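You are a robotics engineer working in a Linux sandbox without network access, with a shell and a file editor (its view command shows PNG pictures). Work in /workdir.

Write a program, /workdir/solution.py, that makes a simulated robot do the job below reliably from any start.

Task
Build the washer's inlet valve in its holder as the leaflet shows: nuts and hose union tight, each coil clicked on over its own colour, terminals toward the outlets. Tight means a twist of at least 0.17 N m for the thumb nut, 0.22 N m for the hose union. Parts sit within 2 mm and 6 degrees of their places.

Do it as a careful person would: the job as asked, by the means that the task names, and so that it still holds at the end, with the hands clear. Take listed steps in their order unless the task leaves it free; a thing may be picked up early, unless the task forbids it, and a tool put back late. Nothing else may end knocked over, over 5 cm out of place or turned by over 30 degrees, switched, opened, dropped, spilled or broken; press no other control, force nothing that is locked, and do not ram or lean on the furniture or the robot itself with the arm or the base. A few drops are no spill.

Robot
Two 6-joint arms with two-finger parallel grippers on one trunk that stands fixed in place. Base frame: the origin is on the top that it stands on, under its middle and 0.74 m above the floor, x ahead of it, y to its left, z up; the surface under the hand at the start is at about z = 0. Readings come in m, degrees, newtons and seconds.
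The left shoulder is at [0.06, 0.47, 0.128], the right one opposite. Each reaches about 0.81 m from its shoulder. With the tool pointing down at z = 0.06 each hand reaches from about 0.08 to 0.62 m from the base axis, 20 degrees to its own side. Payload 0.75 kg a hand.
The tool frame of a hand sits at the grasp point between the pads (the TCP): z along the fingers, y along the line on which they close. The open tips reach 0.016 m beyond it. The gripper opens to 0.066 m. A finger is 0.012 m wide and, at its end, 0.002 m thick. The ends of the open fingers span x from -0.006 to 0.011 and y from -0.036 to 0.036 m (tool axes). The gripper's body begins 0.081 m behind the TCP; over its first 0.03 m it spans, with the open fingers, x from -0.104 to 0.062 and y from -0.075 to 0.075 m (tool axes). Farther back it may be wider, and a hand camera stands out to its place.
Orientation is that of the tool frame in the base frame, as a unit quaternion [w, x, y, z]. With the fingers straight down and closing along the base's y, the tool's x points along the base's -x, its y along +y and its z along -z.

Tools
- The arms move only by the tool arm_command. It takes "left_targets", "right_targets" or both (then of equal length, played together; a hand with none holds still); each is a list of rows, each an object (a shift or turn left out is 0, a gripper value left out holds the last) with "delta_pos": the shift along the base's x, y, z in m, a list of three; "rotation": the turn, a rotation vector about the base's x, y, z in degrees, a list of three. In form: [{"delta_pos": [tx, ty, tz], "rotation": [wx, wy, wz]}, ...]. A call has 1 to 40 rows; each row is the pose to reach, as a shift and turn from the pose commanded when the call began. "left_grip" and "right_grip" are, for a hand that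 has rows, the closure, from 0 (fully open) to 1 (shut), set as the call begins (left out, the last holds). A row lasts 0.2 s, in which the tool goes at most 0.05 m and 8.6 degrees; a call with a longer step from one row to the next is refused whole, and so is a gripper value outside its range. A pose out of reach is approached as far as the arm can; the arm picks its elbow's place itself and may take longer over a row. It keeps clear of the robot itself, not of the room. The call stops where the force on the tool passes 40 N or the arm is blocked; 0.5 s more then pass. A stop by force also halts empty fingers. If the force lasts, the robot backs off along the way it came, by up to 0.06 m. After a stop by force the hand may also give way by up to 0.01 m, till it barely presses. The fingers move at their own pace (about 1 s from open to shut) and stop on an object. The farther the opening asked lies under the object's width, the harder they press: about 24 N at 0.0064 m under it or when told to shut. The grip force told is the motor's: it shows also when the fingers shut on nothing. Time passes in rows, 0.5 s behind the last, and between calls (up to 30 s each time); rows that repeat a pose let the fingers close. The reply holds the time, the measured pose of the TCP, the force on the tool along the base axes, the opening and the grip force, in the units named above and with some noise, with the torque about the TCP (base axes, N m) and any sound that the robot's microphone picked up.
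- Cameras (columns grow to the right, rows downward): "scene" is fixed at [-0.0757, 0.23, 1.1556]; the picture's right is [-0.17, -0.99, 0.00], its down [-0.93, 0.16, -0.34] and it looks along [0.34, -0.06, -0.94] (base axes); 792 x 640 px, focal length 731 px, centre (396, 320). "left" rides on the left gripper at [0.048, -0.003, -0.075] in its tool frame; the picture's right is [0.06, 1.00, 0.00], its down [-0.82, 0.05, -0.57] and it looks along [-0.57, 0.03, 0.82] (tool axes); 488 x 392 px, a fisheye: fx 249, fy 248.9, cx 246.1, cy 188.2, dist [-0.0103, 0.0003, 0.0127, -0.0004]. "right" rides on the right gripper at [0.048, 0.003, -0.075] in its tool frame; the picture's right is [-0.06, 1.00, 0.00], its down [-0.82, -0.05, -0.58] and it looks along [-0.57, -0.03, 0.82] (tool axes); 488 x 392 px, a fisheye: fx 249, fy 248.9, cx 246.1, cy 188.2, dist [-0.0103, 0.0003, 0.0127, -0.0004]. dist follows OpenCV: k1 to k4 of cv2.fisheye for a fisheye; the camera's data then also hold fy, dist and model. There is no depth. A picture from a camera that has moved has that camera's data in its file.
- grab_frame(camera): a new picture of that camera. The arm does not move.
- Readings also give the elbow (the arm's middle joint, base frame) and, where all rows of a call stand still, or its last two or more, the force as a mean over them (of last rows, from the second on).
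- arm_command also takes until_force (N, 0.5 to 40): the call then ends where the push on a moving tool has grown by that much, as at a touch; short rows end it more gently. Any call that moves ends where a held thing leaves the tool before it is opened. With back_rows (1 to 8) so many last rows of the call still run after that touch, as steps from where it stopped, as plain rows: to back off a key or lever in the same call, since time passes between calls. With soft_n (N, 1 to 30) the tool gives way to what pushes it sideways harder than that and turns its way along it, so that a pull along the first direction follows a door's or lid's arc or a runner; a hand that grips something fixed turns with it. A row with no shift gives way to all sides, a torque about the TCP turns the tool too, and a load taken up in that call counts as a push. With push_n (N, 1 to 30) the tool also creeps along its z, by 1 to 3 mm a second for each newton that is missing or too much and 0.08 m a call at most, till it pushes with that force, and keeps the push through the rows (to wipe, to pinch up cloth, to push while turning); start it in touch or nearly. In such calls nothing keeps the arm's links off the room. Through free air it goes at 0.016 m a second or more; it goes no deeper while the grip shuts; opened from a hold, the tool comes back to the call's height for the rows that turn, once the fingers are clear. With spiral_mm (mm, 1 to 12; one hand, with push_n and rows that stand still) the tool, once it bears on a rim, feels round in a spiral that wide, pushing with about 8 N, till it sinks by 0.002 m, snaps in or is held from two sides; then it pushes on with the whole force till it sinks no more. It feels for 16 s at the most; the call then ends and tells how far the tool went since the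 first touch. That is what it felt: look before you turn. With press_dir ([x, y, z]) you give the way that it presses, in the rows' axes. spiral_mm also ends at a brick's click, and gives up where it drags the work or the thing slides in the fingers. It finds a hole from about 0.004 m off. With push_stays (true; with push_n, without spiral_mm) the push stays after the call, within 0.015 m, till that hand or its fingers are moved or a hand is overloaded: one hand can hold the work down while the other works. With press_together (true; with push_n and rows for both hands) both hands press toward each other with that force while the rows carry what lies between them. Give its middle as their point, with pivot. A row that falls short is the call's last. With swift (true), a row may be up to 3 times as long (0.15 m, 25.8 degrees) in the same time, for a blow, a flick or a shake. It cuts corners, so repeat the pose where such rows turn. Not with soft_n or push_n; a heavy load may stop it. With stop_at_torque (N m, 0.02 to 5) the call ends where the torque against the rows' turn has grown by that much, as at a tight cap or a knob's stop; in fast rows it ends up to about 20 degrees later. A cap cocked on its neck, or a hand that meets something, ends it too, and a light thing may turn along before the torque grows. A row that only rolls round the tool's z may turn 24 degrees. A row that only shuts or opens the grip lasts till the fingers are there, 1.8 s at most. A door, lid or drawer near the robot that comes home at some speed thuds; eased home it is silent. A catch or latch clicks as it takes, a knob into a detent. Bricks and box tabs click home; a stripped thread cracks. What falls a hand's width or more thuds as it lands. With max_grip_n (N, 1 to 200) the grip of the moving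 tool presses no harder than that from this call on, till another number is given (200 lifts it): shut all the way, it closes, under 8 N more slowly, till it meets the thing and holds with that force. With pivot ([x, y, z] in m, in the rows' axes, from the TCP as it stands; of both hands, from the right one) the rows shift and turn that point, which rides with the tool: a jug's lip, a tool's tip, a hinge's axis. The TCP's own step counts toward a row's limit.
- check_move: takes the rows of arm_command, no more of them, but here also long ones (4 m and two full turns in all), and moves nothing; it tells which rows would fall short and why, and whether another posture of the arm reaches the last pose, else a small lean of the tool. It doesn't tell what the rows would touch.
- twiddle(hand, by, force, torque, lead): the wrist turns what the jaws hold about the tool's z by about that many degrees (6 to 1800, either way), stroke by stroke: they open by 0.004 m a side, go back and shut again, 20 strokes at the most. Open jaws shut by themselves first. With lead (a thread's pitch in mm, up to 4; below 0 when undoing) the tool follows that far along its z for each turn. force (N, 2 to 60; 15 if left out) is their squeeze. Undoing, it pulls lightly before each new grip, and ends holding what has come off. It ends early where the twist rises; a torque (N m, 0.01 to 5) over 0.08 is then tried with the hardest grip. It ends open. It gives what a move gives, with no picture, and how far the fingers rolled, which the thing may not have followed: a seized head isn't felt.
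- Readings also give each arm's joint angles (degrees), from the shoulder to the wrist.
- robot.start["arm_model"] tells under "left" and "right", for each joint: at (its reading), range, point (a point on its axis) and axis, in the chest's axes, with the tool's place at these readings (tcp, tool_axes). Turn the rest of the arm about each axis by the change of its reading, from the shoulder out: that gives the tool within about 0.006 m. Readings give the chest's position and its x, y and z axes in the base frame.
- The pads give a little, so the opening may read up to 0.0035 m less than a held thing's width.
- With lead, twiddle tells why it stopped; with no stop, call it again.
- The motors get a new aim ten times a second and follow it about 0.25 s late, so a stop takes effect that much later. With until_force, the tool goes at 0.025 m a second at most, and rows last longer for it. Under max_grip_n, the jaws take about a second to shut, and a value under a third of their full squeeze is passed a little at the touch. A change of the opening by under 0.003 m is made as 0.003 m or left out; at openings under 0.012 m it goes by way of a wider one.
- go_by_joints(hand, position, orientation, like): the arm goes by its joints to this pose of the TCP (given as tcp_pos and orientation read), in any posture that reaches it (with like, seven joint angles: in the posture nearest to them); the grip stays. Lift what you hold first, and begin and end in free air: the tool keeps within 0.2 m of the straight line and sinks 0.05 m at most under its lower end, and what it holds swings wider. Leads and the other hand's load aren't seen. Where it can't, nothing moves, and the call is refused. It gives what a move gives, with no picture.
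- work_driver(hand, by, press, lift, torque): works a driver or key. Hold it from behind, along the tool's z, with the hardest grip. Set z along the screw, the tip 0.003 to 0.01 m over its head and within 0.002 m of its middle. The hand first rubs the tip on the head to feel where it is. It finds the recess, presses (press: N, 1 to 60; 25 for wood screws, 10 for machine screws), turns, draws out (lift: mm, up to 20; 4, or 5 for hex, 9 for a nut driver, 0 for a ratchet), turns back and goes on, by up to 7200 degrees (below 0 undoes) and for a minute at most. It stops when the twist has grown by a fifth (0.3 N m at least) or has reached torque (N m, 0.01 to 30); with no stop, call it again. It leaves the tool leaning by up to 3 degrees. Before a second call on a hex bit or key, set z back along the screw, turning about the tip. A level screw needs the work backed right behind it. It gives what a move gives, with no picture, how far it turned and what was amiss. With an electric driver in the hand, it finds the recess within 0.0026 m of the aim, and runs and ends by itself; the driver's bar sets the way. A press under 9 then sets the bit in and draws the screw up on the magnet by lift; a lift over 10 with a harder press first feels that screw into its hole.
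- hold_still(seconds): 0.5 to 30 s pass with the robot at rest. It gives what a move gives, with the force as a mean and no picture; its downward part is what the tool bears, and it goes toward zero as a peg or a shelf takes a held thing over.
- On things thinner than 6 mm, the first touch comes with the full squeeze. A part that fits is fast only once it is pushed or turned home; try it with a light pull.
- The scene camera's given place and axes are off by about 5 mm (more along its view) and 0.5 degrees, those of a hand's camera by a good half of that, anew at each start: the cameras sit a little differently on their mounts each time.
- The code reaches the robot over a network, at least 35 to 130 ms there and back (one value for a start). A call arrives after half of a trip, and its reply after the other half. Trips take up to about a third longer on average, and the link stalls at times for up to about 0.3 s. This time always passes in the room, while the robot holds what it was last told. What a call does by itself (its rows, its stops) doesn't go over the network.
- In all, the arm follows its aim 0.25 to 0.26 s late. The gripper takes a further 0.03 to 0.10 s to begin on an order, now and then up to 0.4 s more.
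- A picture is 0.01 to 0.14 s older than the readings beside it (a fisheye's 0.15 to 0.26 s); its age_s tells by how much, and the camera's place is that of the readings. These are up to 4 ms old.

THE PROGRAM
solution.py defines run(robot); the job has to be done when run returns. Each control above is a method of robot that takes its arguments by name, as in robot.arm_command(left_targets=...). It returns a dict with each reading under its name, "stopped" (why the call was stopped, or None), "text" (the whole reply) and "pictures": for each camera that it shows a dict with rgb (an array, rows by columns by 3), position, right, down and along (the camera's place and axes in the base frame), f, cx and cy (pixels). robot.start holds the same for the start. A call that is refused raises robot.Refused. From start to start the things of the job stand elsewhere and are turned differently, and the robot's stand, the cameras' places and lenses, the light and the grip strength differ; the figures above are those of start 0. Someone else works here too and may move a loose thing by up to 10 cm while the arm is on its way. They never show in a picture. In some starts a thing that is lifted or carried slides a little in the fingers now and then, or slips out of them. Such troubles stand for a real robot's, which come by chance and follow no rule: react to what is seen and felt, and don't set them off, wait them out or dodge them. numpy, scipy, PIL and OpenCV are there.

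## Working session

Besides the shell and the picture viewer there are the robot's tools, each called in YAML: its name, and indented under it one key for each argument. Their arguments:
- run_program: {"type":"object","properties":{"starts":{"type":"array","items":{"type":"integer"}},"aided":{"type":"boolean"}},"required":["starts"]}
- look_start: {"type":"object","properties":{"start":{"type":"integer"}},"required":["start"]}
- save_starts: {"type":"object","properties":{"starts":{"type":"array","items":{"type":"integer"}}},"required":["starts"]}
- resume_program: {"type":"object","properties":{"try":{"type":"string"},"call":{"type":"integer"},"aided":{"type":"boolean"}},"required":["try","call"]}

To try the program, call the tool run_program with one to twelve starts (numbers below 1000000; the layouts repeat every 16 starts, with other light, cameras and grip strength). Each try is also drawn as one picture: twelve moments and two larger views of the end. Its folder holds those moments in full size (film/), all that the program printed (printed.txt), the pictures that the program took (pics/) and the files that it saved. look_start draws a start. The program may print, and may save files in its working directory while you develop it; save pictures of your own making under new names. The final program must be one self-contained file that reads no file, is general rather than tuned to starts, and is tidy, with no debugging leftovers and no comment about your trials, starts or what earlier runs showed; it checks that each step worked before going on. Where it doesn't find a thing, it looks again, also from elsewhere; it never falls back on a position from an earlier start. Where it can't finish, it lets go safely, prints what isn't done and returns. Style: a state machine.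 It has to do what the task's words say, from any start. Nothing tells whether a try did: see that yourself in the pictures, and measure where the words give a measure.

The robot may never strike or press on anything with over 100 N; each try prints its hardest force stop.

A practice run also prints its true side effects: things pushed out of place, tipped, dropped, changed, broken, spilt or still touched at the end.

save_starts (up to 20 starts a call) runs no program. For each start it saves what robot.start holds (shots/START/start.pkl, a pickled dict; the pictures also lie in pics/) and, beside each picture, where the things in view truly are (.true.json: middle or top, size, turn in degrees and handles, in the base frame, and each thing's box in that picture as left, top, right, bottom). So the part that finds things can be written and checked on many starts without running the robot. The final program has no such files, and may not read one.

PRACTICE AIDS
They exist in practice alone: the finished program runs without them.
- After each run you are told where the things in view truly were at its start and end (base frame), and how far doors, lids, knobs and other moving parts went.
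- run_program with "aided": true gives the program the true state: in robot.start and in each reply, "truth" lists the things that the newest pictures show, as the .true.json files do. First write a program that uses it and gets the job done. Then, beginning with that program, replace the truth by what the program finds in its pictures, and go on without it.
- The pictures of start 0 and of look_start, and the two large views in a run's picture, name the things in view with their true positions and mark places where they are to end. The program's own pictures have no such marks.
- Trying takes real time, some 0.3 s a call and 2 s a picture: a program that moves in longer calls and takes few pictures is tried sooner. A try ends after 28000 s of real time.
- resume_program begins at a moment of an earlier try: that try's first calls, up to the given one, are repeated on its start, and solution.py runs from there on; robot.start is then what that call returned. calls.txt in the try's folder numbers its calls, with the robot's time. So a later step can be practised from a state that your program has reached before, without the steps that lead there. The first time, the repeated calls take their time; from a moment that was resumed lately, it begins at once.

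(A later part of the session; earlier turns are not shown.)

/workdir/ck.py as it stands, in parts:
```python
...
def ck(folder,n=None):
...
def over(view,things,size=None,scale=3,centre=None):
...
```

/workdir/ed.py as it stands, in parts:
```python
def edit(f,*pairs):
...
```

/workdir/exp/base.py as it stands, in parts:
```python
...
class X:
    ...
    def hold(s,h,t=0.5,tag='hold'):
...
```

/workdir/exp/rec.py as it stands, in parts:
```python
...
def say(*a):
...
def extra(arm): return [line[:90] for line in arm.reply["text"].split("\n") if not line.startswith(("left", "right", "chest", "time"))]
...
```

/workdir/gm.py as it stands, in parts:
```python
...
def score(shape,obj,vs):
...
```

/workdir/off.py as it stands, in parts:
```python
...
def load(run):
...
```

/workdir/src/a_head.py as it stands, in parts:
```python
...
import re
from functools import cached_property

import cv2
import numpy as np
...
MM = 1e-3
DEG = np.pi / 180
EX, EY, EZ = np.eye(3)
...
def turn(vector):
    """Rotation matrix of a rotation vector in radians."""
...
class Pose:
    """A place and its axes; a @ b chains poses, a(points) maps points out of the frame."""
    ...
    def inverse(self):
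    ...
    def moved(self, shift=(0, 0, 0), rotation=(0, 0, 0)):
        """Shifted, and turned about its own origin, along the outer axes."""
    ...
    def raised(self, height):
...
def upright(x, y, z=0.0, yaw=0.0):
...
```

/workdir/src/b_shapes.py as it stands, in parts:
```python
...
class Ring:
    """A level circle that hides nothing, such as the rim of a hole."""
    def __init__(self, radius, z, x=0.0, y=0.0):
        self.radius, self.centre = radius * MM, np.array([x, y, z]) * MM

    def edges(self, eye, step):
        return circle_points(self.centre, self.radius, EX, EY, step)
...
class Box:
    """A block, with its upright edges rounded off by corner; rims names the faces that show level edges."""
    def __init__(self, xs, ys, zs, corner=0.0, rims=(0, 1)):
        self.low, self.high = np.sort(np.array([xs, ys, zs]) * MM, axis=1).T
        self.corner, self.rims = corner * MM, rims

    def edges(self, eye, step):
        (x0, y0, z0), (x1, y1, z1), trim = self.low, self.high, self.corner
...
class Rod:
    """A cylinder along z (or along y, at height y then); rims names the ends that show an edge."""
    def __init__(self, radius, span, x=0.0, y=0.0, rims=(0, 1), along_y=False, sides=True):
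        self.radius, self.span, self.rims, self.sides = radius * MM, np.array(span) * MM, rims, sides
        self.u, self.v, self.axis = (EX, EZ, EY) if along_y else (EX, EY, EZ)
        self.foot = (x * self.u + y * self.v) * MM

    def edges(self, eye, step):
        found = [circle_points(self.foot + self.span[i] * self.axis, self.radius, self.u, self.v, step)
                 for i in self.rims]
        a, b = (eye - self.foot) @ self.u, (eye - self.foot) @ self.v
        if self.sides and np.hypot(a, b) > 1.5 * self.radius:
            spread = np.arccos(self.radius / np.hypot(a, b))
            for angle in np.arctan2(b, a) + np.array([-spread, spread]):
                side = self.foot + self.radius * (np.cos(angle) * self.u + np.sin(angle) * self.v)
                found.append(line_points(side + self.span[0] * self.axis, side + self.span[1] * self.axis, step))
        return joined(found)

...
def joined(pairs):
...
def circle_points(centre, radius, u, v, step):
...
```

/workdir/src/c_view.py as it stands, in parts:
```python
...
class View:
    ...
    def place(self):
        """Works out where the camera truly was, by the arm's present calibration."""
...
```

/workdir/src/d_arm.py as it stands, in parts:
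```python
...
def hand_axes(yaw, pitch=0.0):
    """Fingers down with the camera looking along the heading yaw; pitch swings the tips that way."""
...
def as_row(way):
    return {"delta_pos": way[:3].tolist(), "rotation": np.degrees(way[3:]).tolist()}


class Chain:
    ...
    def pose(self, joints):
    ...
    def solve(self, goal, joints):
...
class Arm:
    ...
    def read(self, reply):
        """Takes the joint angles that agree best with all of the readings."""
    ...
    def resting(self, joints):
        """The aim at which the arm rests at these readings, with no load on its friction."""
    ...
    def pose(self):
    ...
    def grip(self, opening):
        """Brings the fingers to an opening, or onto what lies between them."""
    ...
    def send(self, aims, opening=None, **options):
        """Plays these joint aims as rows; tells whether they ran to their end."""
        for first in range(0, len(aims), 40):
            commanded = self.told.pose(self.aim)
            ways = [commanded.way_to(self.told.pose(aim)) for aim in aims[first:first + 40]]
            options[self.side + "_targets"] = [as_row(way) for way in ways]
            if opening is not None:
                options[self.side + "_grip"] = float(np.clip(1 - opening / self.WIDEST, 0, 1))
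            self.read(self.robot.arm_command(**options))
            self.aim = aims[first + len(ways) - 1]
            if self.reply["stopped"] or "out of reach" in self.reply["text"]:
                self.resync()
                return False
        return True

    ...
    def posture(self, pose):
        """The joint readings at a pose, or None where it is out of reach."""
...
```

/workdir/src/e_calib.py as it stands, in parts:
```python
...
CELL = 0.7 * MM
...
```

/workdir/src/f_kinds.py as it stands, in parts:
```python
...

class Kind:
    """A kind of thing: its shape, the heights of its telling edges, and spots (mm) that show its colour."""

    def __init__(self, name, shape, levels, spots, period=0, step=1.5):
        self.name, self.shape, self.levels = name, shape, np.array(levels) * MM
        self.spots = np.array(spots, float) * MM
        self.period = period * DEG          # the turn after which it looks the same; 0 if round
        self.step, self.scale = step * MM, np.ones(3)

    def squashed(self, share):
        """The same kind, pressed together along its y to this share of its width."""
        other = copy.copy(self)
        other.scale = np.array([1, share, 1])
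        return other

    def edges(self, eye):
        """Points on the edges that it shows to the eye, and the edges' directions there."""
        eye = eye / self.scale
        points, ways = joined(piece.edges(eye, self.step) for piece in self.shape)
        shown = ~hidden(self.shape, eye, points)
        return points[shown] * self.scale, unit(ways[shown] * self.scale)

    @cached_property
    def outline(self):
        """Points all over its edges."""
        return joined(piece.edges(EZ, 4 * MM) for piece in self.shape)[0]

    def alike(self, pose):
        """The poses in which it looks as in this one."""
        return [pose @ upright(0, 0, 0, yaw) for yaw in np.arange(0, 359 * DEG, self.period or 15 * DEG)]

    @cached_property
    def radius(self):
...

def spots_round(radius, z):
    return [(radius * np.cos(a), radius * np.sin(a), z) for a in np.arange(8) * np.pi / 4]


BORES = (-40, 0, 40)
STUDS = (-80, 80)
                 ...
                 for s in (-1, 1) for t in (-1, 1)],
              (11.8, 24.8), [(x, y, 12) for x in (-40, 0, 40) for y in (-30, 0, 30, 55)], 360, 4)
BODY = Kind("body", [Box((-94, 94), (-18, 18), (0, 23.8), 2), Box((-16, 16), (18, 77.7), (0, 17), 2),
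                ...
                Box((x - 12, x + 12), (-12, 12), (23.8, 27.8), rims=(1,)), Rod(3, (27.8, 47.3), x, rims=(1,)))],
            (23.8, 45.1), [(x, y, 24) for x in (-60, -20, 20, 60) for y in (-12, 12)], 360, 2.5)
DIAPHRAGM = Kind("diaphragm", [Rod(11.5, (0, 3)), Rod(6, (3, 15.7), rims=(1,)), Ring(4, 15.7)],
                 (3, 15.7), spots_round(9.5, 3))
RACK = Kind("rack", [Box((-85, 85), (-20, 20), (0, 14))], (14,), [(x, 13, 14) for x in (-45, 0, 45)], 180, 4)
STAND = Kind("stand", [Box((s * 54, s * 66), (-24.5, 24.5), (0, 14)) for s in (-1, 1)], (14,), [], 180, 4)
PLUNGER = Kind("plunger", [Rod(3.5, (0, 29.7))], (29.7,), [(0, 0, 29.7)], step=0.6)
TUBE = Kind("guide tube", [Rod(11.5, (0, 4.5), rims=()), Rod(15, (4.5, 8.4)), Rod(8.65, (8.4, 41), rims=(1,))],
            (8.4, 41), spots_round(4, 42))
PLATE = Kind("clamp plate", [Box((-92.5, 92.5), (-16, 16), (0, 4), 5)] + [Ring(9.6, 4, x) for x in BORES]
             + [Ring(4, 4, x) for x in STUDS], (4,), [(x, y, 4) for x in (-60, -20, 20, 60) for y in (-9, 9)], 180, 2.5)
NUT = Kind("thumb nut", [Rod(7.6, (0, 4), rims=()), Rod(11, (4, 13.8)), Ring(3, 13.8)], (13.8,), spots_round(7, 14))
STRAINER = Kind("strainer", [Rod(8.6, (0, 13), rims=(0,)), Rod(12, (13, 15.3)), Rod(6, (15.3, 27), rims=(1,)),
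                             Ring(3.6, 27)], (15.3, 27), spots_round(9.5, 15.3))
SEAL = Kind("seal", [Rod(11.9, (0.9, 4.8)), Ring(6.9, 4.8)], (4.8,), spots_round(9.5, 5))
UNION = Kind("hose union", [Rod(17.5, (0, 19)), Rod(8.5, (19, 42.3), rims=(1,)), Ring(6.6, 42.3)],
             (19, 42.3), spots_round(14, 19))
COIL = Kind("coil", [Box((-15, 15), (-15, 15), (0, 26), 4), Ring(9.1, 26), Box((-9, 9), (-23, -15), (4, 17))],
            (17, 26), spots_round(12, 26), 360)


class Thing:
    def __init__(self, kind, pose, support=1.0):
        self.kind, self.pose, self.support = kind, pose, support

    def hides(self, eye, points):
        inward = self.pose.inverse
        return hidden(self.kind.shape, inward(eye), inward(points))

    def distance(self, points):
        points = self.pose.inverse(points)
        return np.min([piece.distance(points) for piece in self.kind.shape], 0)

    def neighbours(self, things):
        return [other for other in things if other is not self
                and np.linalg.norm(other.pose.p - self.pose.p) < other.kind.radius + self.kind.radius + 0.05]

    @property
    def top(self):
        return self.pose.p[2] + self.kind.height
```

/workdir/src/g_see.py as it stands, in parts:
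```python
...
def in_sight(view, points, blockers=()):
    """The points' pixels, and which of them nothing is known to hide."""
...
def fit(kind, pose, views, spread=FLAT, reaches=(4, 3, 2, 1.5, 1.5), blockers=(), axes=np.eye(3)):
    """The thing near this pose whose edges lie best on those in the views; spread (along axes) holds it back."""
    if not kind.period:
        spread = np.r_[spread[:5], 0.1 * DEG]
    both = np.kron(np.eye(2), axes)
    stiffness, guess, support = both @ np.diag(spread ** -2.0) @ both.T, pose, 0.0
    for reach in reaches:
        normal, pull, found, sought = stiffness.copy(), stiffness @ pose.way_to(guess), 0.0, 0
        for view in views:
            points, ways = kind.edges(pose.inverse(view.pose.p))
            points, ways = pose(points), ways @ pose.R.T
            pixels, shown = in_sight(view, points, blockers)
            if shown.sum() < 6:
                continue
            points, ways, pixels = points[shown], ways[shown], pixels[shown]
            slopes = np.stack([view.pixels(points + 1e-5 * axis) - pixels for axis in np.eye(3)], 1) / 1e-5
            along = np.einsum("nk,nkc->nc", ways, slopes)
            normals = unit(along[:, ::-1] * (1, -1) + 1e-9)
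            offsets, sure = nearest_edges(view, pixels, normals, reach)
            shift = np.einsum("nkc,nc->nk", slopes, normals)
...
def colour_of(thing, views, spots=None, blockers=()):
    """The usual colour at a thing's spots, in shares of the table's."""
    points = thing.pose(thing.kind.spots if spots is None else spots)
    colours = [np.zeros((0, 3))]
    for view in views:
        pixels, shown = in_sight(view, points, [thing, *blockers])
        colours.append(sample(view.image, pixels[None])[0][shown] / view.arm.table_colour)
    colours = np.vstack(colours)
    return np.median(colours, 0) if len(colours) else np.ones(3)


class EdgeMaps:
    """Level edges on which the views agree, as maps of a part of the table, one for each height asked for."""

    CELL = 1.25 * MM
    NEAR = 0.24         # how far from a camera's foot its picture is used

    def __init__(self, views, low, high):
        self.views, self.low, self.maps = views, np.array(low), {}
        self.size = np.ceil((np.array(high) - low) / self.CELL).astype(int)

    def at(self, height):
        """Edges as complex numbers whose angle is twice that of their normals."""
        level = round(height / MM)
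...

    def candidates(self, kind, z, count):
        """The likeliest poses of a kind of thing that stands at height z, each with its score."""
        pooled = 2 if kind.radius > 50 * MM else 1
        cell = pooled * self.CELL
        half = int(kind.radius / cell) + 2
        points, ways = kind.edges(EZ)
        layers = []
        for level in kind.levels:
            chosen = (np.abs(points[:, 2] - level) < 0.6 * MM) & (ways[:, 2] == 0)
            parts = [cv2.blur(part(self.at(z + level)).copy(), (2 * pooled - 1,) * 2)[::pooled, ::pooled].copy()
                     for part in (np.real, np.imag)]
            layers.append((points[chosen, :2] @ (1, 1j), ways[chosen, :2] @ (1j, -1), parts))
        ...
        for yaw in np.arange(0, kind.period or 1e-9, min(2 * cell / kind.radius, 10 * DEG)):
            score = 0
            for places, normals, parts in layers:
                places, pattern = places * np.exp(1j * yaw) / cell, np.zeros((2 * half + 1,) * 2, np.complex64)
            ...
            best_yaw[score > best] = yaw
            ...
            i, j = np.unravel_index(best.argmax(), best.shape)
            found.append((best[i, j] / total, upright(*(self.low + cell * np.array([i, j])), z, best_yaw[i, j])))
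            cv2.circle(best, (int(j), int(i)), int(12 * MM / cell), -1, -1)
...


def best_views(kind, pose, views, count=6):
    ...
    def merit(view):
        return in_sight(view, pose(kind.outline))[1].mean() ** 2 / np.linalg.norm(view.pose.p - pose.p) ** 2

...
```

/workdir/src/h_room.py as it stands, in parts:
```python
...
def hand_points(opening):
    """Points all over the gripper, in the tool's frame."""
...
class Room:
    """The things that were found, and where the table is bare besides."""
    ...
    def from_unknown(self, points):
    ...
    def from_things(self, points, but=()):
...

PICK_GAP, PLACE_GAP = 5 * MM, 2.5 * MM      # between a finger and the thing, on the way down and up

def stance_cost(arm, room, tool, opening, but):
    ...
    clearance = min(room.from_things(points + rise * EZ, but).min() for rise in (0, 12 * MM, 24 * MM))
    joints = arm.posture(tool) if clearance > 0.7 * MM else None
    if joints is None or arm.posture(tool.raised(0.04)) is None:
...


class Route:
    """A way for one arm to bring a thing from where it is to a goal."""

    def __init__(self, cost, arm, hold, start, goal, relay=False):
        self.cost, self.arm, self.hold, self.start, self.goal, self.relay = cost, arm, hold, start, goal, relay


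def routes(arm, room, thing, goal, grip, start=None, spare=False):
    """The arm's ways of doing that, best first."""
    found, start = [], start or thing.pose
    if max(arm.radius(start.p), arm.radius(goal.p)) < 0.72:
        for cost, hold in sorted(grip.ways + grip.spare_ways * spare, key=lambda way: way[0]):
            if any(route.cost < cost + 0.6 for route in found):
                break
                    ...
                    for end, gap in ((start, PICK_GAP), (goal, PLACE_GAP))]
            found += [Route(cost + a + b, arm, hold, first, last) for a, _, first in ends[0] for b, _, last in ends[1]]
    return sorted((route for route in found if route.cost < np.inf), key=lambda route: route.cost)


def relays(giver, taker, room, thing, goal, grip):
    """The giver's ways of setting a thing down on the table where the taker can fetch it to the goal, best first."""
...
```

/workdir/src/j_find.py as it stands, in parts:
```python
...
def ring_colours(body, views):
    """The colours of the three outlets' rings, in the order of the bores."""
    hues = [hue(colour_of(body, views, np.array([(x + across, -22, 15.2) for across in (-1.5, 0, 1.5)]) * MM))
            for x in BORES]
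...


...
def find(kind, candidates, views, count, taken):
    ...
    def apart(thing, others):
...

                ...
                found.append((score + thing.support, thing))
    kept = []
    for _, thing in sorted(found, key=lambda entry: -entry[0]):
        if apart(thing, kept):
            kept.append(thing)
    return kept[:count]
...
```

View /workdir/v/m.png

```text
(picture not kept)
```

```bash
cd /workdir
cat > t.py <<'E'
from off import *
start,log=load('030_start34')
for e in log:
    if e['call']=='note': continue
    r=e['reply']; n=e['n']
    if 1076<=n<=1088:
        print(n,e['call'][:5],'%.1f'%r.get('time_s',0),r.get('right_tcp_pos'),r.get('right_joint angles'),r.get('right_opening'),r.get('right_wrist_force'),[(t['centre'],t['yaw']) for t in r['truth'] if 'nut' in t['name']],r.get('stopped'))
    if r.get('stopped') and 'force' in r['stopped']: print(n,r['stopped'])
E
python3 t.py | cut -c1-260; cat ck.py off.py show.py; python3 show.py 030_start34 c 1212 1230
```

```text
1076 arm_c 1923.3 [0.2891, -0.0022, 0.0652] [63.4, 37.5, 0.0, 65.0, 1.3, 78.1, -157.9] 0.0275 [1.5, 2.5, 0.9] [([0.29, 0.16, 0.052], -87.0), ([0.289, 0.0, 0.057], -20.0)] None
1077 arm_c 1924.5 [0.2891, -0.0019, 0.0654] [63.4, 37.5, 0.0, 65.0, 1.3, 78.0, -157.4] 0.0275 [0.5, 2.6, -0.7] [([0.29, 0.16, 0.052], -87.0), ([0.289, 0.0, 0.057], -20.0)] None
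1078 arm_c 1925.8 [0.2887, -0.0021, 0.067] [63.4, 37.5, 0.0, 64.7, 1.4, 78.5, -157.2] 0.0275 [-1.7, -3.0, -2.7] [([0.29, 0.16, 0.052], -87.0), ([0.289, 0.0, 0.057], -20.0)] None
1079 arm_c 1927.1 [0.2892, -0.0011, 0.068] [63.4, 37.5, 0.0, 64.5, 1.4, 78.3, -156.9] 0.0275 [-0.4, -2.4, -2.5] [([0.29, 0.16, 0.052], -87.0), ([0.289, 0.0, 0.057], -20.0)] None
1080 arm_c 1928.4 [0.2899, -0.0009, 0.0681] [63.4, 37.4, 0.0, 64.6, 1.4, 78.2, -156.9] 0.0209 [3.0, 6.3, 0.0] [([0.29, 0.16, 0.052], -87.0), ([0.29, 0.0, 0.057], -20.0)] None
1081 arm_c 1934.5 [0.2895, -0.0005, 0.0704] [63.5, 37.3, 0.0, 64.4, 1.4, 78.3, 160.0] 0.0209 [-0.7, -1.4, -2.3] [([0.291, 0.16, 0.052], -87.0), ([0.29, 0.0, 0.059], 23.0)] None
1082 arm_c 1935.8 [0.2895, 0.0002, 0.0727] [63.5, 37.3, 0.0, 64.0, 1.4, 78.7, 160.3] 0.0209 [-3.2, -7.8, -4.3] [([0.291, 0.161, 0.052], -87.0), ([0.29, 0.001, 0.061], 22.0)] None
1083 arm_c 1937.0 [0.2904, 0.0014, 0.0727] [63.5, 37.3, 0.0, 64.0, 1.4, 78.4, 160.3] 0.0268 [0.7, 2.6, -0.5] [([0.29, 0.16, 0.052], -87.0), ([0.29, 0.0, 0.056], 22.0)] None
1084 arm_c 1940.7 [0.2913, 0.0002, 0.0743] [63.3, 37.1, 0.0, 64.0, 1.3, 78.6, -159.2] 0.0268 [-1.0, -2.9, -0.6] [([0.291, 0.161, 0.052], -87.0), ([0.291, 0.001, 0.056], 90.0)] None
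1085 arm_c 1942.0 [0.2914, 0.0015, 0.0763] [63.3, 37.1, 0.0, 63.6, 1.4, 78.7, -159.1] 0.0268 [-2.0, -4.8, -3.5] [([0.291, 0.161, 0.052], -87.0), ([0.291, 0.001, 0.056], 90.0)] None
1086 arm_c 1943.0 [0.2915, 0.0016, 0.0766] [63.3, 37.1, 0.0, 63.6, 1.4, 78.7, -159.1] 0.0268 [-1.9, -4.4, -2.4] [([0.291, 0.161, 0.052], -87.0), ([0.291, 0.001, 0.056], 90.0)] None
1087 arm_c 1945.1 [0.2921, 0.0034, 0.0988] [63.3, 36.4, 0.0, 60.4, 1.5, 82.2, -158.5] 0.0268 [4.5, 9.0, 1.5] [([0.291, 0.161, 0.052], -87.0), ([0.291, 0.001, 0.056], 90.0)] None
1088 arm_c 1952.8 [0.289, -0.0004, 0.0869] [63.6, 36.0, 0.0, 63.4, 1.1, 80.1, 7.4] 0.0268 [0.4, 0.8, -0.3] [([0.291, 0.161, 0.052], -87.0), ([0.291, 0.001, 0.056], 90.0)] None
1564 stopped in row 2 (left hand): the force on the tool passed its limit at 43 N (the readings are from after the stop); the commanded pose is now the measured one
# load a checkpoint offline: from ck import *; job,name=ck('014_start17',152)
from off import *
exec(open('/workdir/exp/rec.py').read())
from PIL import Image,ImageDraw
class _R: start=None; Refused=Exception
REC=Rec(_R())
def ck(folder,n=None):
    if n is None: n=max(int(f.split('/ck')[1].split('_')[0]) for f in glob.glob(f'/workdir/runs/{folder}*/ck*.pkl'))
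    return restore(folder,n)
def run_views(folder,job):
    start,log=load(folder); A={a.side:a for a in job.arms}; V={}
    for e in log:
        if e['call']=='note': continue
        rep=e['reply']
        if 'left_tcp_pos' in rep:
            for a in A.values(): a.read(rep)
        if e['call']=='grab_frame' and e['args']['camera']!='scene':
            c=e['args']['camera']; V[e['n']]=View(rep['pictures'][c],A[c])
    return V
def over(view,things,size=None,scale=3,centre=None):
    im=Image.fromarray(view.rgb).resize((view.rgb.shape[1]*scale,view.rgb.shape[0]*scale),Image.BICUBIC); d=ImageDraw.Draw(im); U=[]
    for t in things:
        P=t.pose(t.kind.edges(t.pose.inverse(view.pose.p))[0]); px,ok=in_sight(view,P,[o for o in things if o is not t]); U.append((px+.5)*scale-.5)
        for u,v in U[-1][ok]: d.rectangle([u-.5,v-.5,u+.5,v+.5],fill=(255,0,255))
    if size:
        c=(U[0].min(0)+U[0].max(0))/2; im=im.crop((int(c[0]-size/2),int(c[1]-size/2),int(c[0]-size/2)+size,int(c[1]-size/2)+size))
    return im
def sheet(ims,cols,out='/workdir/v/m.png'):
    w=max(i.width for i in ims);h=max(i.height for i in ims); W=Image.new('RGB',(w*cols,h*((len(ims)+cols-1)//cols)))
    for k,i in enumerate(ims): W.paste(i,((k%cols)*w,(k//cols)*h))
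    W.save(out)
def fitdim(make,prm,groups,step=1.5,reaches=(3,2,1.5,1.5,1.5),free=(0,1,5)):
    """groups: [(pose,views,blockers)], poses free in given dofs"""
    names=list(prm); prm=dict(prm); poses=[g[0] for g in groups]; N=len(names)+6*len(groups)
    for reach in reaches:
        H=np.diag(np.r_[[1/2**2]*len(names),np.tile([1e3 if j in free else 1e13 for j in range(6)],len(groups))]); g=np.zeros(N)
        for gi,(_,views,bl) in enumerate(groups):
            P=poses[gi]
            for v in views:
                eye=P.inverse(v.pose.p); sh=make(**prm); pts,ways=joined(p.edges(eye,step*MM) for p in sh); ok=~hidden(sh,eye,pts)
                px,s=in_sight(v,P(pts),bl); ok&=s
                if ok.sum()<6: continue
                al=v.pixels(P(pts+1e-5*ways))-px; nr=unit(al[:,::-1]*(1,-1)+1e-15); off,sure=nearest_edges(v,px[ok],nr[ok],reach)
                J=np.zeros((ok.sum(),N)); f=lambda q:((v.pixels(q)-px)*nr).sum(1)[ok]
                for j,k in enumerate(names):
                    q=joined(p.edges(eye,step*MM) for p in make(**{**prm,k:prm[k]+1e-3}))[0]
                    if len(q)==len(pts): J[:,j]=f(P(q))/1e-3
                for j in range(6):
                    e=np.eye(6)[j]*1e-6; J[:,len(names)+6*gi+j]=f(P.moved(e[:3],e[3:])(pts))/1e-6
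                w=sure/(1+(off/(.3*reach+.2))**2)**2; H+=J.T@(J*w[:,None]); g+=J.T@(w*off)
        x=np.linalg.solve(H,g)
        for j,k in enumerate(names): prm[k]+=x[j]
        poses=[p.moved(y[:3],y[3:]) for p,y in zip(poses,x[len(names):].reshape(-1,6))]
    print({k:round(float(v),2) for k,v in prm.items()},[p.p*1000 for p in poses]); return prm,poses
# offline helpers: replay logs with the src code
import sys,pickle,glob,time,json
for f in sorted(glob.glob('/workdir/src/[a-y]_*.py')): exec(compile(open(f).read(),f,'exec'))
np.set_printoptions(precision=2,suppress=True,linewidth=200)
class Fake:
    def __init__(s,start): s.start=start
def load(run):
    d=pickle.load(open(glob.glob(f'/workdir/runs/{run}*/log.pkl')[0],'rb')); return d['start'],d['log']
def replay(run):
    """arms and the list of (n, view, following notes)"""
    start,log=load(run); r=Fake(start); arms={s:Arm(r,s) for s in('left','right')}; out=[]
    for e in log:
        if e['call']=='note':
            if out: out[-1].notes.append(e)
            continue
        rep=e['reply']
        if 'left_tcp_pos' in rep:
            for a in arms.values(): a.read(rep)
        if e['call']=='grab_frame' and e['args']['camera']!='scene':
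            c=e['args']['camera']; v=View(rep['pictures'][c],arms.get(c)); v.n=e['n']; v.notes=[]; v.pic=rep['pictures'][c]; out.append(v)
    return arms,out,log
# show.py run n1 n2 ... : pictures taken at (or just before) these call numbers
import sys,glob,pickle
from PIL import Image,ImageDraw
import numpy as np
d=pickle.load(open(glob.glob(f'/workdir/runs/{sys.argv[1]}*/log.pkl')[0],'rb'))
P=[(e['n'],list(e['reply']['pictures'].values())[0]['rgb']) for e in d['log'] if e['call']=='grab_frame']
args=sys.argv[2:]; crop=None
if args[0]=='c': crop=(144,40,344,240); args=args[1:]
if args[0]=='C': crop=(94,20,394,320); args=args[1:]
ns=[]
for a in args:
    if '-' in a: lo,hi=map(int,a.split('-')); ns+=[n for n,_ in P if lo<=n<=hi]
    else: ns.append(int(a))
ims=[]
for n in ns:
    k,rgb=[p for p in P if p[0]<=n][-1]; im=Image.fromarray(rgb)
    if crop: im=im.crop(crop).resize((390,390),Image.BICUBIC)
    ImageDraw.Draw(im).text((3,3),str(k),fill='yellow'); ims.append(im)
cols=min(len(ims),5 if crop else 4); w=max(i.width for i in ims);h=max(i.height for i in ims); W=Image.new('RGB',(w*cols,h*((len(ims)+cols-1)//cols)))
for k,i in enumerate(ims): W.paste(i,((k%cols)*w,(k//cols)*h))
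W.save('/workdir/v/m.png')
```

View /workdir/v/m.png

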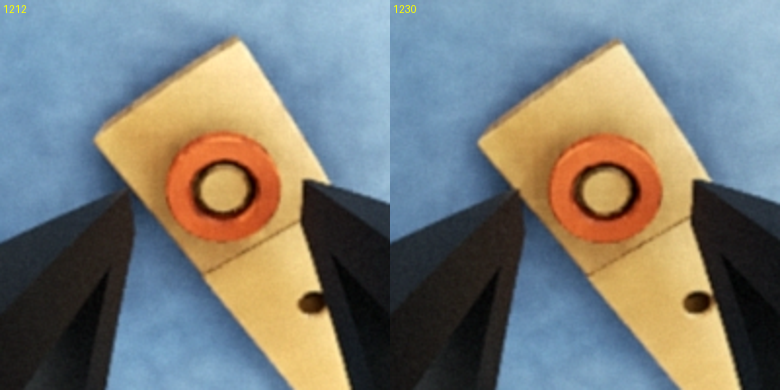

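```bash
cd /workdir && cat > t.py <<'E'
exec(open('off.py').read()); exec(open('ck.py').read().replace('from off import *',''))
job,name=ck('030_start34',1056); a=job.arm; start,log=load('030_start34')
print(np.degrees(a.extra)); a.extra[:]=0
for e in log:
    if e['call']=='arm_command' and 1056<e['n']<=1086:
        rows=e['args']['right_targets']; c=a.told.pose(a.aim); r=rows[-1]
        aim=a.aim
        for r in rows: aim=a.told.solve(c.moved(r['delta_pos'],np.radians(r['rotation'])),aim)
        b=a.joints; a.read(e['reply']); a.aim=aim
        print(e['n'],len(rows),'lead',np.degrees(aim-a.resting(a.joints)),'moved',np.degrees(a.joints-b),a.force)
E
python3 t.py
```

```text
[-0.13  0.03  0.08  0.03 -0.14 -0.04]
1057 3 lead [-0.17  0.04  0.08  0.12 -0.13 -0.53] moved [ 0.04 -0.01 -0.   -0.08 -0.01  0.49] [1.7, 2.9, -1.4]
1058 2 lead [-0.17  0.06 -0.03  0.03 -0.06 -0.62] moved [-0.01 -0.02  0.1   0.09 -0.07  0.09] [3.5, 7.7, 0.6]
1059 1 lead [-0.25  0.06 -0.08  0.15  0.19 -0.9 ] moved [ 0.08  0.    0.06 -0.12 -0.25 -9.27] [4.4, 7.3, 0.6]
1062 8 lead [-0.26  0.09  0.27 -0.06 -0.68 -0.89] moved [   0.02   -0.03   -0.35    0.2     0.86 -160.01] [-3.0, -4.3, -2.1]
1063 3 lead [-0.28  0.36  0.46  0.01 -0.72 -0.64] moved [ 0.    0.17 -0.98  0.03  0.58  0.61] [-3.3, -6.9, -1.3]
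1064 3 lead [-0.39  0.18  0.71  0.01 -0.81 -0.21] moved [-0.05  0.01  0.51  0.02 -0.49  0.17] [-1.3, -1.6, -0.1]
1065 3 lead [-0.25  0.4   0.51  0.06 -0.51 -0.18] moved [-0.2   0.04 -0.02 -0.03 -0.2   0.14] [-0.9, -1.1, 0.0]
1066 3 lead [-0.34  0.42  0.48  0.27 -0.81 -0.52] moved [0.05 0.1  0.01 0.   0.32 0.48] [-4.5, -7.8, -0.6]
1067 3 lead [-0.29  0.44  0.48  0.23 -0.72 -0.57] moved [ 0.01  0.04  0.01 -0.   -0.11  0.53] [-0.3, 0.1, 2.2]
1068 2 lead [-0.22  0.47  0.47  0.02 -0.64 -0.54] moved [-0.08 -0.03  0.01  0.21 -0.07 -0.03] [2.7, 1.9, 4.6]
1069 27 lead [-0.25  0.3   0.6   0.11 -0.84 -0.1 ] moved [  0.04   0.16  -0.13  -0.09   0.19 317.32] [-1.2, -3.2, 0.2]
1070 3 lead [-0.29  0.38  0.52  0.23 -0.65 -0.3 ] moved [ 0.01  0.02 -0.04 -0.01  0.05  0.27] [-3.7, -5.8, 0.5]
1071 2 lead [-0.29  0.38  0.6   0.22 -0.69 -0.75] moved [-0.01 -0.   -0.08  0.02  0.03  0.44] [-4.1, -7.9, -1.4]
1072 15 lead [-0.28  0.33  0.38 -0.16 -0.66 -0.69] moved [  -0.      0.05    0.22    0.38   -0.02 -320.12] [-1.4, -3.5, 0.2]
1073 3 lead [-0.26  0.39  0.28  0.09 -0.35 -0.45] moved [-0.03  0.01  0.2  -0.15 -0.71  0.41] [2.4, 4.4, 1.1]
1074 3 lead [-0.24  0.24  0.34 -0.11 -0.43 -0.33] moved [-0.05  0.01  0.15  0.27 -0.05  0.29] [0.9, 3.0, 0.7]
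1075 3 lead [-0.25  0.04  0.28 -0.15 -0.41 -0.24] moved [-0.04 -0.03  0.2   0.09 -0.07  0.2 ] [-1.2, -1.8, -1.8]
1076 3 lead [-0.27 -0.06  0.31  0.   -0.46 -0.55] moved [-0.02 -0.01 -0.01 -0.29 -0.02  0.51] [1.5, 2.5, 0.9]
1077 3 lead [-0.3  -0.23  0.16 -0.04 -0.41 -0.53] moved [ 0.01 -0.02  0.    0.   -0.07  0.5 ] [0.5, 2.6, -0.7]
1078 3 lead [-0.27 -0.19 -0.03 -0.15 -0.56 -0.24] moved [-0.01 -0.01 -0.3   0.11  0.5   0.21] [-1.7, -3.0, -2.7]
1079 3 lead [-0.29 -0.28  0.22 -0.03 -0.66 -0.33] moved [ 0.   -0.03 -0.14 -0.   -0.14  0.29] [-0.4, -2.4, -2.5]
1080 2 lead [-0.25 -0.25  0.17  0.   -0.49 -0.32] moved [-0.04 -0.04  0.04 -0.04 -0.16 -0.01] [3.0, 6.3, 0.0]
1081 27 lead [-0.32 -0.08  0.32  0.05 -0.65  0.02] moved [  0.08  -0.17  -0.14  -0.04   0.16 316.9 ] [-0.7, -1.4, -2.3]
1082 3 lead [-0.3  -0.23  0.51 -0.08 -0.98 -0.35] moved [ 0.02 -0.01 -0.43  0.05  0.4   0.31] [-3.2, -7.8, -4.3]
1083 2 lead [-0.28 -0.25  0.55 -0.06 -0.61 -0.34] moved [-0.02  0.02 -0.04 -0.02 -0.37 -0.01] [0.7, 2.6, -0.5]
1084 15 lead [-0.16 -0.07  0.53  0.01 -0.83 -0.8 ] moved [  -0.12   -0.19    0.02   -0.07    0.22 -319.48] [-1.0, -2.9, -0.6]
1085 3 lead [-0.3  -0.24  0.45 -0.15 -0.72 -0.14] moved [ 0.01 -0.   -0.38  0.12  0.14  0.1 ] [-2.0, -4.8, -3.5]
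1086 2 lead [-0.3  -0.21  0.47 -0.14 -0.71 -0.14] moved [ 0.   -0.02 -0.02 -0.02 -0.01  0.  ] [-1.9, -4.4, -2.4]
```

```bash
cd /workdir && cat ed.py sv.py; grep -n "def table_mask" -A22 src/e_calib.py; python3 - <<'E'
from off import *
start,log=load('028_start33'); print(start['arm_model']['left']['range'])
for t in start['truth']: print(t['name'],t['size'])
E
```

```text
def edit(f,*pairs):
    s=open(f).read()
    for a,b in pairs:
        if isinstance(a,tuple):
            i=s.index(a[0]); j=s.index(a[1],i); s=s[:i]+b+s[j:]
        else:
            assert a in s,(f,a); s=s.replace(a,b)
    open(f,'w').write(s)
from off import *
import os
from PIL import Image,ImageDraw
STARTS=[17,18,19,20,22,23,24,26,27,28,30,31]
def survey(s):
    arms,V,log=replay(f'012_start{s}'); A=[arms['left'],arms['right']]; f=f'/workdir/v/cal{s}.pkl'
    if os.path.exists(f):
        for a,e in zip(A,pickle.load(open(f,'rb'))): a.chain,a.mount=with_errors(a,e)
        for v in V: v.place()
        for a in A: a.table_colour=table_colour([v for v in V if v.arm is a])
    else:
        n=calibrate(A,V); e,w,size=calibrate.info; pickle.dump(e,open(f,'wb'))
        print(s,n,'%.2f'%np.median(size),*[f'| {np.degrees(y[:6])} {np.degrees(y[9:11])} {y[11:14]*1000}' for y in e])
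    return A,V
def truth(s):
    T={}
    for c in('scene','left','right'):
        for t in json.load(open(f'/workdir/shots/{s}/pics/000_{c}.true.json'))['things']: T[tuple(t['centre'])]=t
    return list(T.values())
def sheet(ims,cols,out='/workdir/v/m.png'):
    w=max(i.width for i in ims);h=max(i.height for i in ims); W=Image.new('RGB',(w*cols,h*((len(ims)+cols-1)//cols)))
    for k,i in enumerate(ims): W.paste(i,((k%cols)*w,(k//cols)*h))
    W.save(out)
14:def table_mask(view):
15-    """1 at the pixels that show the bare table, in light or shade."""
16-    red, green, blue = np.moveaxis(np.log((view.image + 3) / view.arm.table_colour), 2, 0)
17-    tint = np.log(view.arm.table_colour[2] / view.arm.table_colour[0])
18-    bare = (blue - red > -0.55 * tint) & (blue - red < 0.6) & (blue - green < 0.35) & (blue - green > -0.15) & (blue > -0.8)
19-    return bare.astype(np.float32)
20-
21-
22-class TableMap:
23-    """The table's fine texture in a view, as seen from straight above on a grid that all views share."""
24-
25-    SIZE = 640
26-
27-    def __init__(self, view):
28-        middle = view.pose.p + 0.3 * view.pose.p[2] * view.pose.R[:, 2]
29-        self.corner = np.round(middle[:2] / CELL).astype(int) - self.SIZE // 2
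30-        x, y = np.meshgrid(*(CELL * (self.corner[:, None] + np.arange(self.SIZE))), indexing="ij")
31-        points = np.stack([x, y, 0 * x], -1)
32-        pixels = view.pixels(points)
33-        bare = cv2.erode(table_mask(view), np.ones((7, 7))) * view.clear
34-        sharp = ((points - view.pose.p) ** 2).sum(2) < 0.45 * view.pose.p[2]
35-        valid = ((sample(bare, pixels) > 0.99) & sharp).astype(np.float32)
36-        shade = sample(np.log(view.image.sum(2) + 1), pixels) * valid
[[-175.0, 175.0], [-104.0, 70.0], [0.0, 0.0], [2.0, 178.0], [-175.0, 175.0], [-105.0, 126.0], [-175.0, 175.0]]
valve body [0.188, 0.118, 0.048]
diaphragm [0.023, 0.023, 0.016]
plunger [0.007, 0.007, 0.03]
guide tube [0.03, 0.03, 0.042]
diaphragm [0.023, 0.023, 0.016]
plunger [0.007, 0.007, 0.03]
guide tube [0.03, 0.03, 0.042]
diaphragm [0.023, 0.023, 0.016]
plunger [0.007, 0.007, 0.03]
guide tube [0.03, 0.03, 0.042]
clamp plate [0.186, 0.032, 0.004]
inlet strainer [0.024, 0.024, 0.028]
seal ring [0.024, 0.024, 0.005]
red coil [0.03, 0.038, 0.026]
yellow coil [0.03, 0.038, 0.026]
green coil [0.03, 0.038, 0.026]
```

```bash
cd /workdir && cp -r src src_bak7 && cat > t.py <<'E'
from ed import edit
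edit('src/a_head.py',("from functools import cached_property\n","from functools import cached_property\nfrom itertools import product\n"))
edit('src/b_shapes.py',
("        self.radius, self.centre = radius * MM, np.array([x, y, z]) * MM\n","        self.radius, self.centre = radius * MM, np.array([x, y, z]) * MM\n        self.corners = [self.centre]\n"),
("        self.corner, self.rims = corner * MM, rims\n","        self.corner, self.rims = corner * MM, rims\n        self.corners = list(product(*zip(self.low, self.high)))\n"),
("        self.foot = (x * self.u + y * self.v) * MM\n","        self.foot = (x * self.u + y * self.v) * MM\n        self.corners = joined(self.rim(end, 3 * MM) for end in (0, 1))[0]\n\n    def rim(self, end, step):\n        return circle_points(self.foot + self.span[end] * self.axis, self.radius, self.u, self.v, step)\n"),
(("        found = [circle_points(self.foot","        a, b = (eye - self.foot)"),"        found = [self.rim(end, step) for end in self.rims]\n"),
)
edit('src/f_kinds.py',
(("class Kind:","    def squashed"),'''class Kind:
    """A kind of thing: its shape, spots (mm) that show its colour, and the turns (degrees) by which it may fall over."""

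    def __init__(self, name, shape, spots, period=0, step=1.5, falls=()):
        self.name, self.shape, self.spots = name, shape, np.array(spots, float) * MM
        self.period = period * DEG          # the turn after which it looks the same; 0 if round
        self.step, self.scale = step * MM, np.ones(3)
        self.corners = np.vstack([piece.corners for piece in shape])
        self.radius, self.height = np.hypot(*self.corners[:, :2].T).max(), self.corners[:, 2].max()
        self.stances = [Pose()] + [self.grounded(self.centred(turn(fall * DEG))) for fall in falls]

    def centred(self, axes, place=np.zeros(3)):
        """Its pose when it is turned so and has its middle at that place."""
        return Pose(place - axes[:, 2] * self.height / 2, axes)

    def grounded(self, pose):
        """That pose, brought up or down till it touches the table."""
        return pose.raised(-pose(self.corners)[:, 2].min())

'''),
(("    @cached_property\n    def outline","    def alike"),""),
(("\n    @cached_property\n    def radius","\n\ndef spots_round"),""),
("              (11.8, 24.8), [(x, y, 12)","              [(x, y, 12)"),
("            (23.8, 45.1), [(x, y, 24)","            [(x, y, 24)"),
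(("DIAPHRAGM = Kind","\n\nclass Thing"),'''DIAPHRAGM = Kind("diaphragm", [Rod(11.5, (0, 3)), Rod(6, (3, 15.7), rims=(1,)), Ring(4, 15.7)],
                 spots_round(9.5, 3), falls=(113 * EY, 180 * EY))
RACK = Kind("rack", [Box((-85, 85), (-20, 20), (0, 14))], [(x, 13, 14) for x in (-45, 0, 45)], 180, 4)
STAND = Kind("stand", [Box((s * 54, s * 66), (-24.5, 24.5), (0, 14)) for s in (-1, 1)], [], 180, 4)
PLUNGER = Kind("plunger", [Rod(3.5, (0, 29.7))], [(0, 0, 29.7)], step=0.6, falls=(90 * EY,))
TUBE = Kind("guide tube", [Rod(11.5, (0, 4.5), rims=(0,)), Rod(15, (4.5, 8.4)), Rod(8.65, (8.4, 41), rims=(1,))],
            spots_round(4, 42), falls=(101 * EY, 180 * EY))
PLATE = Kind("clamp plate", [Box((-92.5, 92.5), (-16, 16), (0, 4), 5)] + [Ring(9.6, 4, x) for x in BORES]
             + [Ring(4, 4, x) for x in STUDS], [(x, y, 4) for x in (-60, -20, 20, 60) for y in (-9, 9)], 180, 2.5)
NUT = Kind("thumb nut", [Rod(7.6, (0, 4), rims=(0,)), Rod(11, (4, 13.8)), Ring(3, 13.8), Ring(3, 0)],
           spots_round(7, 14), falls=(90 * EY, 180 * EY))
STRAINER = Kind("strainer", [Rod(8.6, (0, 13), rims=(0,)), Rod(12, (13, 15.3)), Rod(6, (15.3, 27), rims=(1,)),
                             Ring(3.6, 27)], spots_round(9.5, 15.3), falls=(75 * EY, 117 * EY, 180 * EY))
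SEAL = Kind("seal", [Rod(11, (0, 0.9), rims=(), sides=False), Rod(11.9, (0.9, 4.8)), Ring(6.9, 4.8)], spots_round(9.5, 5))
UNION = Kind("hose union", [Rod(17.5, (0, 19)), Rod(8.5, (19, 42.3), rims=(1,)), Ring(6.6, 42.3), Ring(13.5, 0)],
             spots_round(14, 19), falls=(90 * EY, 111 * EY, 180 * EY))
COIL = Kind("coil", [Box((-15, 15), (-15, 15), (0, 26), 4), Ring(9.1, 26), Ring(10, 0), Box((-9, 9), (-23, -15), (4, 17))],
            spots_round(12, 26), 360, falls=(90 * EY, -90 * EY, 180 * EY, 90 * EX, -90 * EX))
'''),
("        return self.pose.p[2] + self.kind.height\n",'''        return self.pose(self.kind.corners)[:, 2].max()

    @property
    def bottom(self):
        return self.pose(self.kind.corners)[:, 2].min()

    @property
    def middle(self):
        return self.pose(self.kind.height / 2 * EZ)

    @property
    def fallen(self):
        return self.pose.tilt > 30 * DEG
'''))
edit('src/g_see.py',
("    if not kind.period:\n        spread = np.r_[spread[:5], 0.1 * DEG]\n",""),
("    for reach in reaches:\n        normal","    if not kind.period:\n        stiffness[3:, 3:] += np.outer(pose.R[:, 2], pose.R[:, 2]) / (0.1 * DEG) ** 2\n    for reach in reaches:\n        normal"),
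("in_sight(view, points, [thing, *blockers])","in_sight(view, points, blockers)"),
("pose(kind.outline)","pose(kind.corners)"),
(("    def candidates(","            score = 0\n"),'''    def candidates(self, kind, stance, count):
        """The likeliest poses of a kind of thing that rests as in this one, each with its score."""
        pooled = 2 if kind.radius > 50 * MM else 1
        cell = pooled * self.CELL
        points, ways = kind.edges(stance.inverse(EZ))
        points, ways = stance(points), ways @ stance.R.T
        reach = np.hypot(*points[:, :2].T).max()
        half, levels, layers = int(reach / cell) + 2, np.round(points[:, 2] / self.LAYER), []
        for level in np.unique(levels):
            chosen = (levels == level) & (np.abs(ways[:, 2]) < 0.6)
            if chosen.sum() > 2:
                edges = self.at(points[chosen, 2].mean())
                parts = [cv2.blur(part.copy(), (2 * pooled - 1,) * 2)[::pooled, ::pooled].copy() for part in (edges.real, edges.imag)]
                layers.append((points[chosen, :2] @ (1, 1j), ways[chosen, :2] @ (1j, -1), parts))
        best, best_yaw = np.zeros((2,) + layers[0][2][0].shape, np.float32)
        period = 2 * np.pi if np.sin(stance.tilt) > 0.1 else kind.period
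        for yaw in np.arange(0, period or 1e-9, min(2 * cell / reach, 10 * DEG)):
'''),
("upright(*(self.low + cell * np.array([i, j])), z, best_yaw[i, j])))","upright(*(self.low + cell * np.array([i, j])), 0, best_yaw[i, j]) @ stance))"),
("    CELL = 1.25 * MM\n","    CELL, LAYER = 1.25 * MM, 4 * MM\n"),
)
edit('src/j_find.py',
("for across in (-1.5, 0, 1.5)]) * MM))","for across in (-1.5, 0, 1.5)]) * MM, [body]))"),
("        if apart(thing, kept):\n            kept","        if apart(thing, kept):\n            kept"),
("    kept = []\n","    for score, thing in sorted(found, key=lambda entry: -entry[0])[:count + 2]: say('   cand', thing, score - thing.support, thing.colour)  # DEV\n    kept = []\n"),
)
edit('src/h_room.py',
(("PICK_GAP, PLACE_GAP","    joints = arm.posture(tool)"),'''class Pinch:
    """How a fallen thing is taken: at which of its points and across what width (mm), closing along which of its axes.
    Let go askew by up to leeway (degrees), it still drops onto its foot."""

    def __init__(self, point, width, leeway, axis=EY, squeeze=66):
        self.point, self.width, self.leeway, self.axis = np.array(point) * MM, width * MM, leeway * DEG, axis
        self.shut = max(width - squeeze, 0) * MM


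PICK_GAP, PLACE_GAP = 5 * MM, 2.5 * MM      # between a finger and the thing, on the way down and up
TIP_CORNERS = np.array([(x, 0, 16.5) for x in (-0.6, 7.9)]) * MM


def stance_cost(arm, room, tool, opening, but):
    """How awkward it is for the hand to stand there and rise from there; infinite where it cannot."""
    points = tool(hand_points(opening))
    bulk = np.linalg.norm(points - tool.p, axis=1) > 0.07       # far from the tips, the hand's place is less sure
    clearance = points[bulk, 2].min() - 4 * MM if points[:, 2].min() > 0 else 0
    for rise in (0, 12 * MM, 24 * MM):
        if clearance > 0.4 * MM:
            clearance = min(clearance, (room.from_things(points + rise * EZ, but) - 4 * MM * bulk).min())
'''),
("if clearance > 0.7 * MM else None","if clearance > 0.4 * MM else None"),
(("class Route:","def routes("),'''class Route:
    """A way for one arm to bring a thing from where it is to a goal, which for a relay is on the table."""

    def __init__(self, cost, arm, grip, hold, start, goal, relay=False):
        self.cost, self.arm, self.grip, self.hold = cost, arm, grip, hold
        self.start, self.goal, self.relay = start, goal, relay


def cheapest(found):
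    return sorted((route for route in found if route.cost < np.inf), key=lambda route: route.cost)


'''),
("                break\n            ends =","                break\n            hold = hold.raised(max(0.5 * MM - min(start.p[2], goal.p[2]) - hold(TIP_CORNERS)[:, 2].min(), 0))\n            ends ="),
(("            found += [Route(cost + a + b","\0") if 0 else "            found += [Route(cost + a + b, arm, hold,","            found += [Route(cost + a + b, arm, grip, hold,"),
)
s=open('src/h_room.py').read()
s=s[:s.index("    return sorted((route for route in found if route.cost < np.inf), key=lambda route: route.cost)\n\n\ndef relays")]+'''    return cheapest(found)


def free_spots(arms, room, thing, count):
    """Places on the bare table that these arms reach well, the best first."""
    spots = room.grid[::3, ::3].reshape(-1, 3)
    space = np.minimum(room.from_unknown(spots), room.from_things(spots + 5 * MM * EZ, [thing])) - thing.kind.radius
    reach = np.max([abs(np.linalg.norm(spots[:, :2] - arm.shoulder[:2], axis=1) - 0.35) for arm in arms], 0)
    merit = np.minimum(space, 0.045 * (3 - len(arms))) - reach + np.minimum(np.linalg.norm(spots, axis=1), 0.17) - (space < 0.015)
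    for _ in range(count):
        spot = spots[merit.argmax()]
        merit[np.linalg.norm(spots - spot, axis=1) < 0.04] = -np.inf
        yield spot


def relays(giver, taker, room, thing, goal, grip):
    """The giver's ways of setting a thing down on the table where the taker can fetch it to the goal, best first."""
    found = []
    for spot in free_spots((giver, taker), room, thing, 4):
        spot = upright(*spot, goal.yaw)
        first = routes(giver, room, thing, spot, grip, spare=True)
        second = first and routes(taker, room, thing, goal, grip, spot)
        found += [Route(route.cost + second[0].cost, giver, grip, route.hold, route.start, route.goal, True)
                  for route in first if second]
        if any(route.cost < 3 for route in found):
            break
    return cheapest(found)


# ---------------------------------------------------------------- standing a fallen thing up

STEEP, LEVEL = np.radians([-46, -40, -34, -26, 34, 42, 48, 54]), np.radians([-20, 0, 20])     # pitches of the hand


def pinchings(arm, room, thing, start, pitches):
    """The arm's ways of taking a fallen thing, as routes that go nowhere, best first."""
    found, floor = [], Thing(thing.kind, start).bottom
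    for pinch, pose, side in product(PINCHES[thing.kind], thing.kind.alike(start)[:12], (-1, 1)):
        across = side * pose.R @ pinch.axis
        for pitch in pitches if abs(across[2]) < 0.1 else ():
            axes = hand_axes(np.arctan2(-across[0], across[1]), pitch)
            tool = Pose(pose(pinch.point) - axes @ np.array([3.3, 0, 12]) * MM, axes)
            tool = tool.raised(max(floor + 0.9 * MM - tool(TIP_CORNERS)[:, 2].min(), 0))
            cost = stance_cost(arm, room, tool, pinch.width + 2 * PICK_GAP, [thing]) + max(pitch, 0)
            found.append(Route(cost, arm, pinch, pose.inverse @ tool, pose, pose))
    return cheapest(found)


def tippings(arm, room, thing, start, pitches, tilt):
    """The arm's ways of setting a fallen thing down on a free spot at about that tilt, best first."""
    kind, options, found = thing.kind, [], []
    for taking, pitch in product(pinchings(arm, room, thing, start, pitches), pitches):
        lying = kind.grounded(kind.centred(hand_axes(0, pitch) @ taking.hold.R.T))
        askew = abs(lying.tilt - tilt) / (2 * DEG if pitches is LEVEL else 20 * DEG if tilt else taking.grip.leeway)
        cost = stance_cost(arm, Room(), upright(*arm.shoulder[:2] + (0.35, 0)) @ lying @ taking.hold, 0, []) if askew < 1 else np.inf
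        options.append(Route(taking.cost + 3 * askew ** 2 + Thing(kind, lying).top / 0.01, arm, taking.grip, taking.hold, taking.start, lying))
    return found
'''
open('src/h_room.py','w').write(s)
E
python3 t.py && tail -32 src/h_room.py | head -5
```

```text
            break
    return cheapest(found)


# ---------------------------------------------------------------- standing a fallen thing up
```

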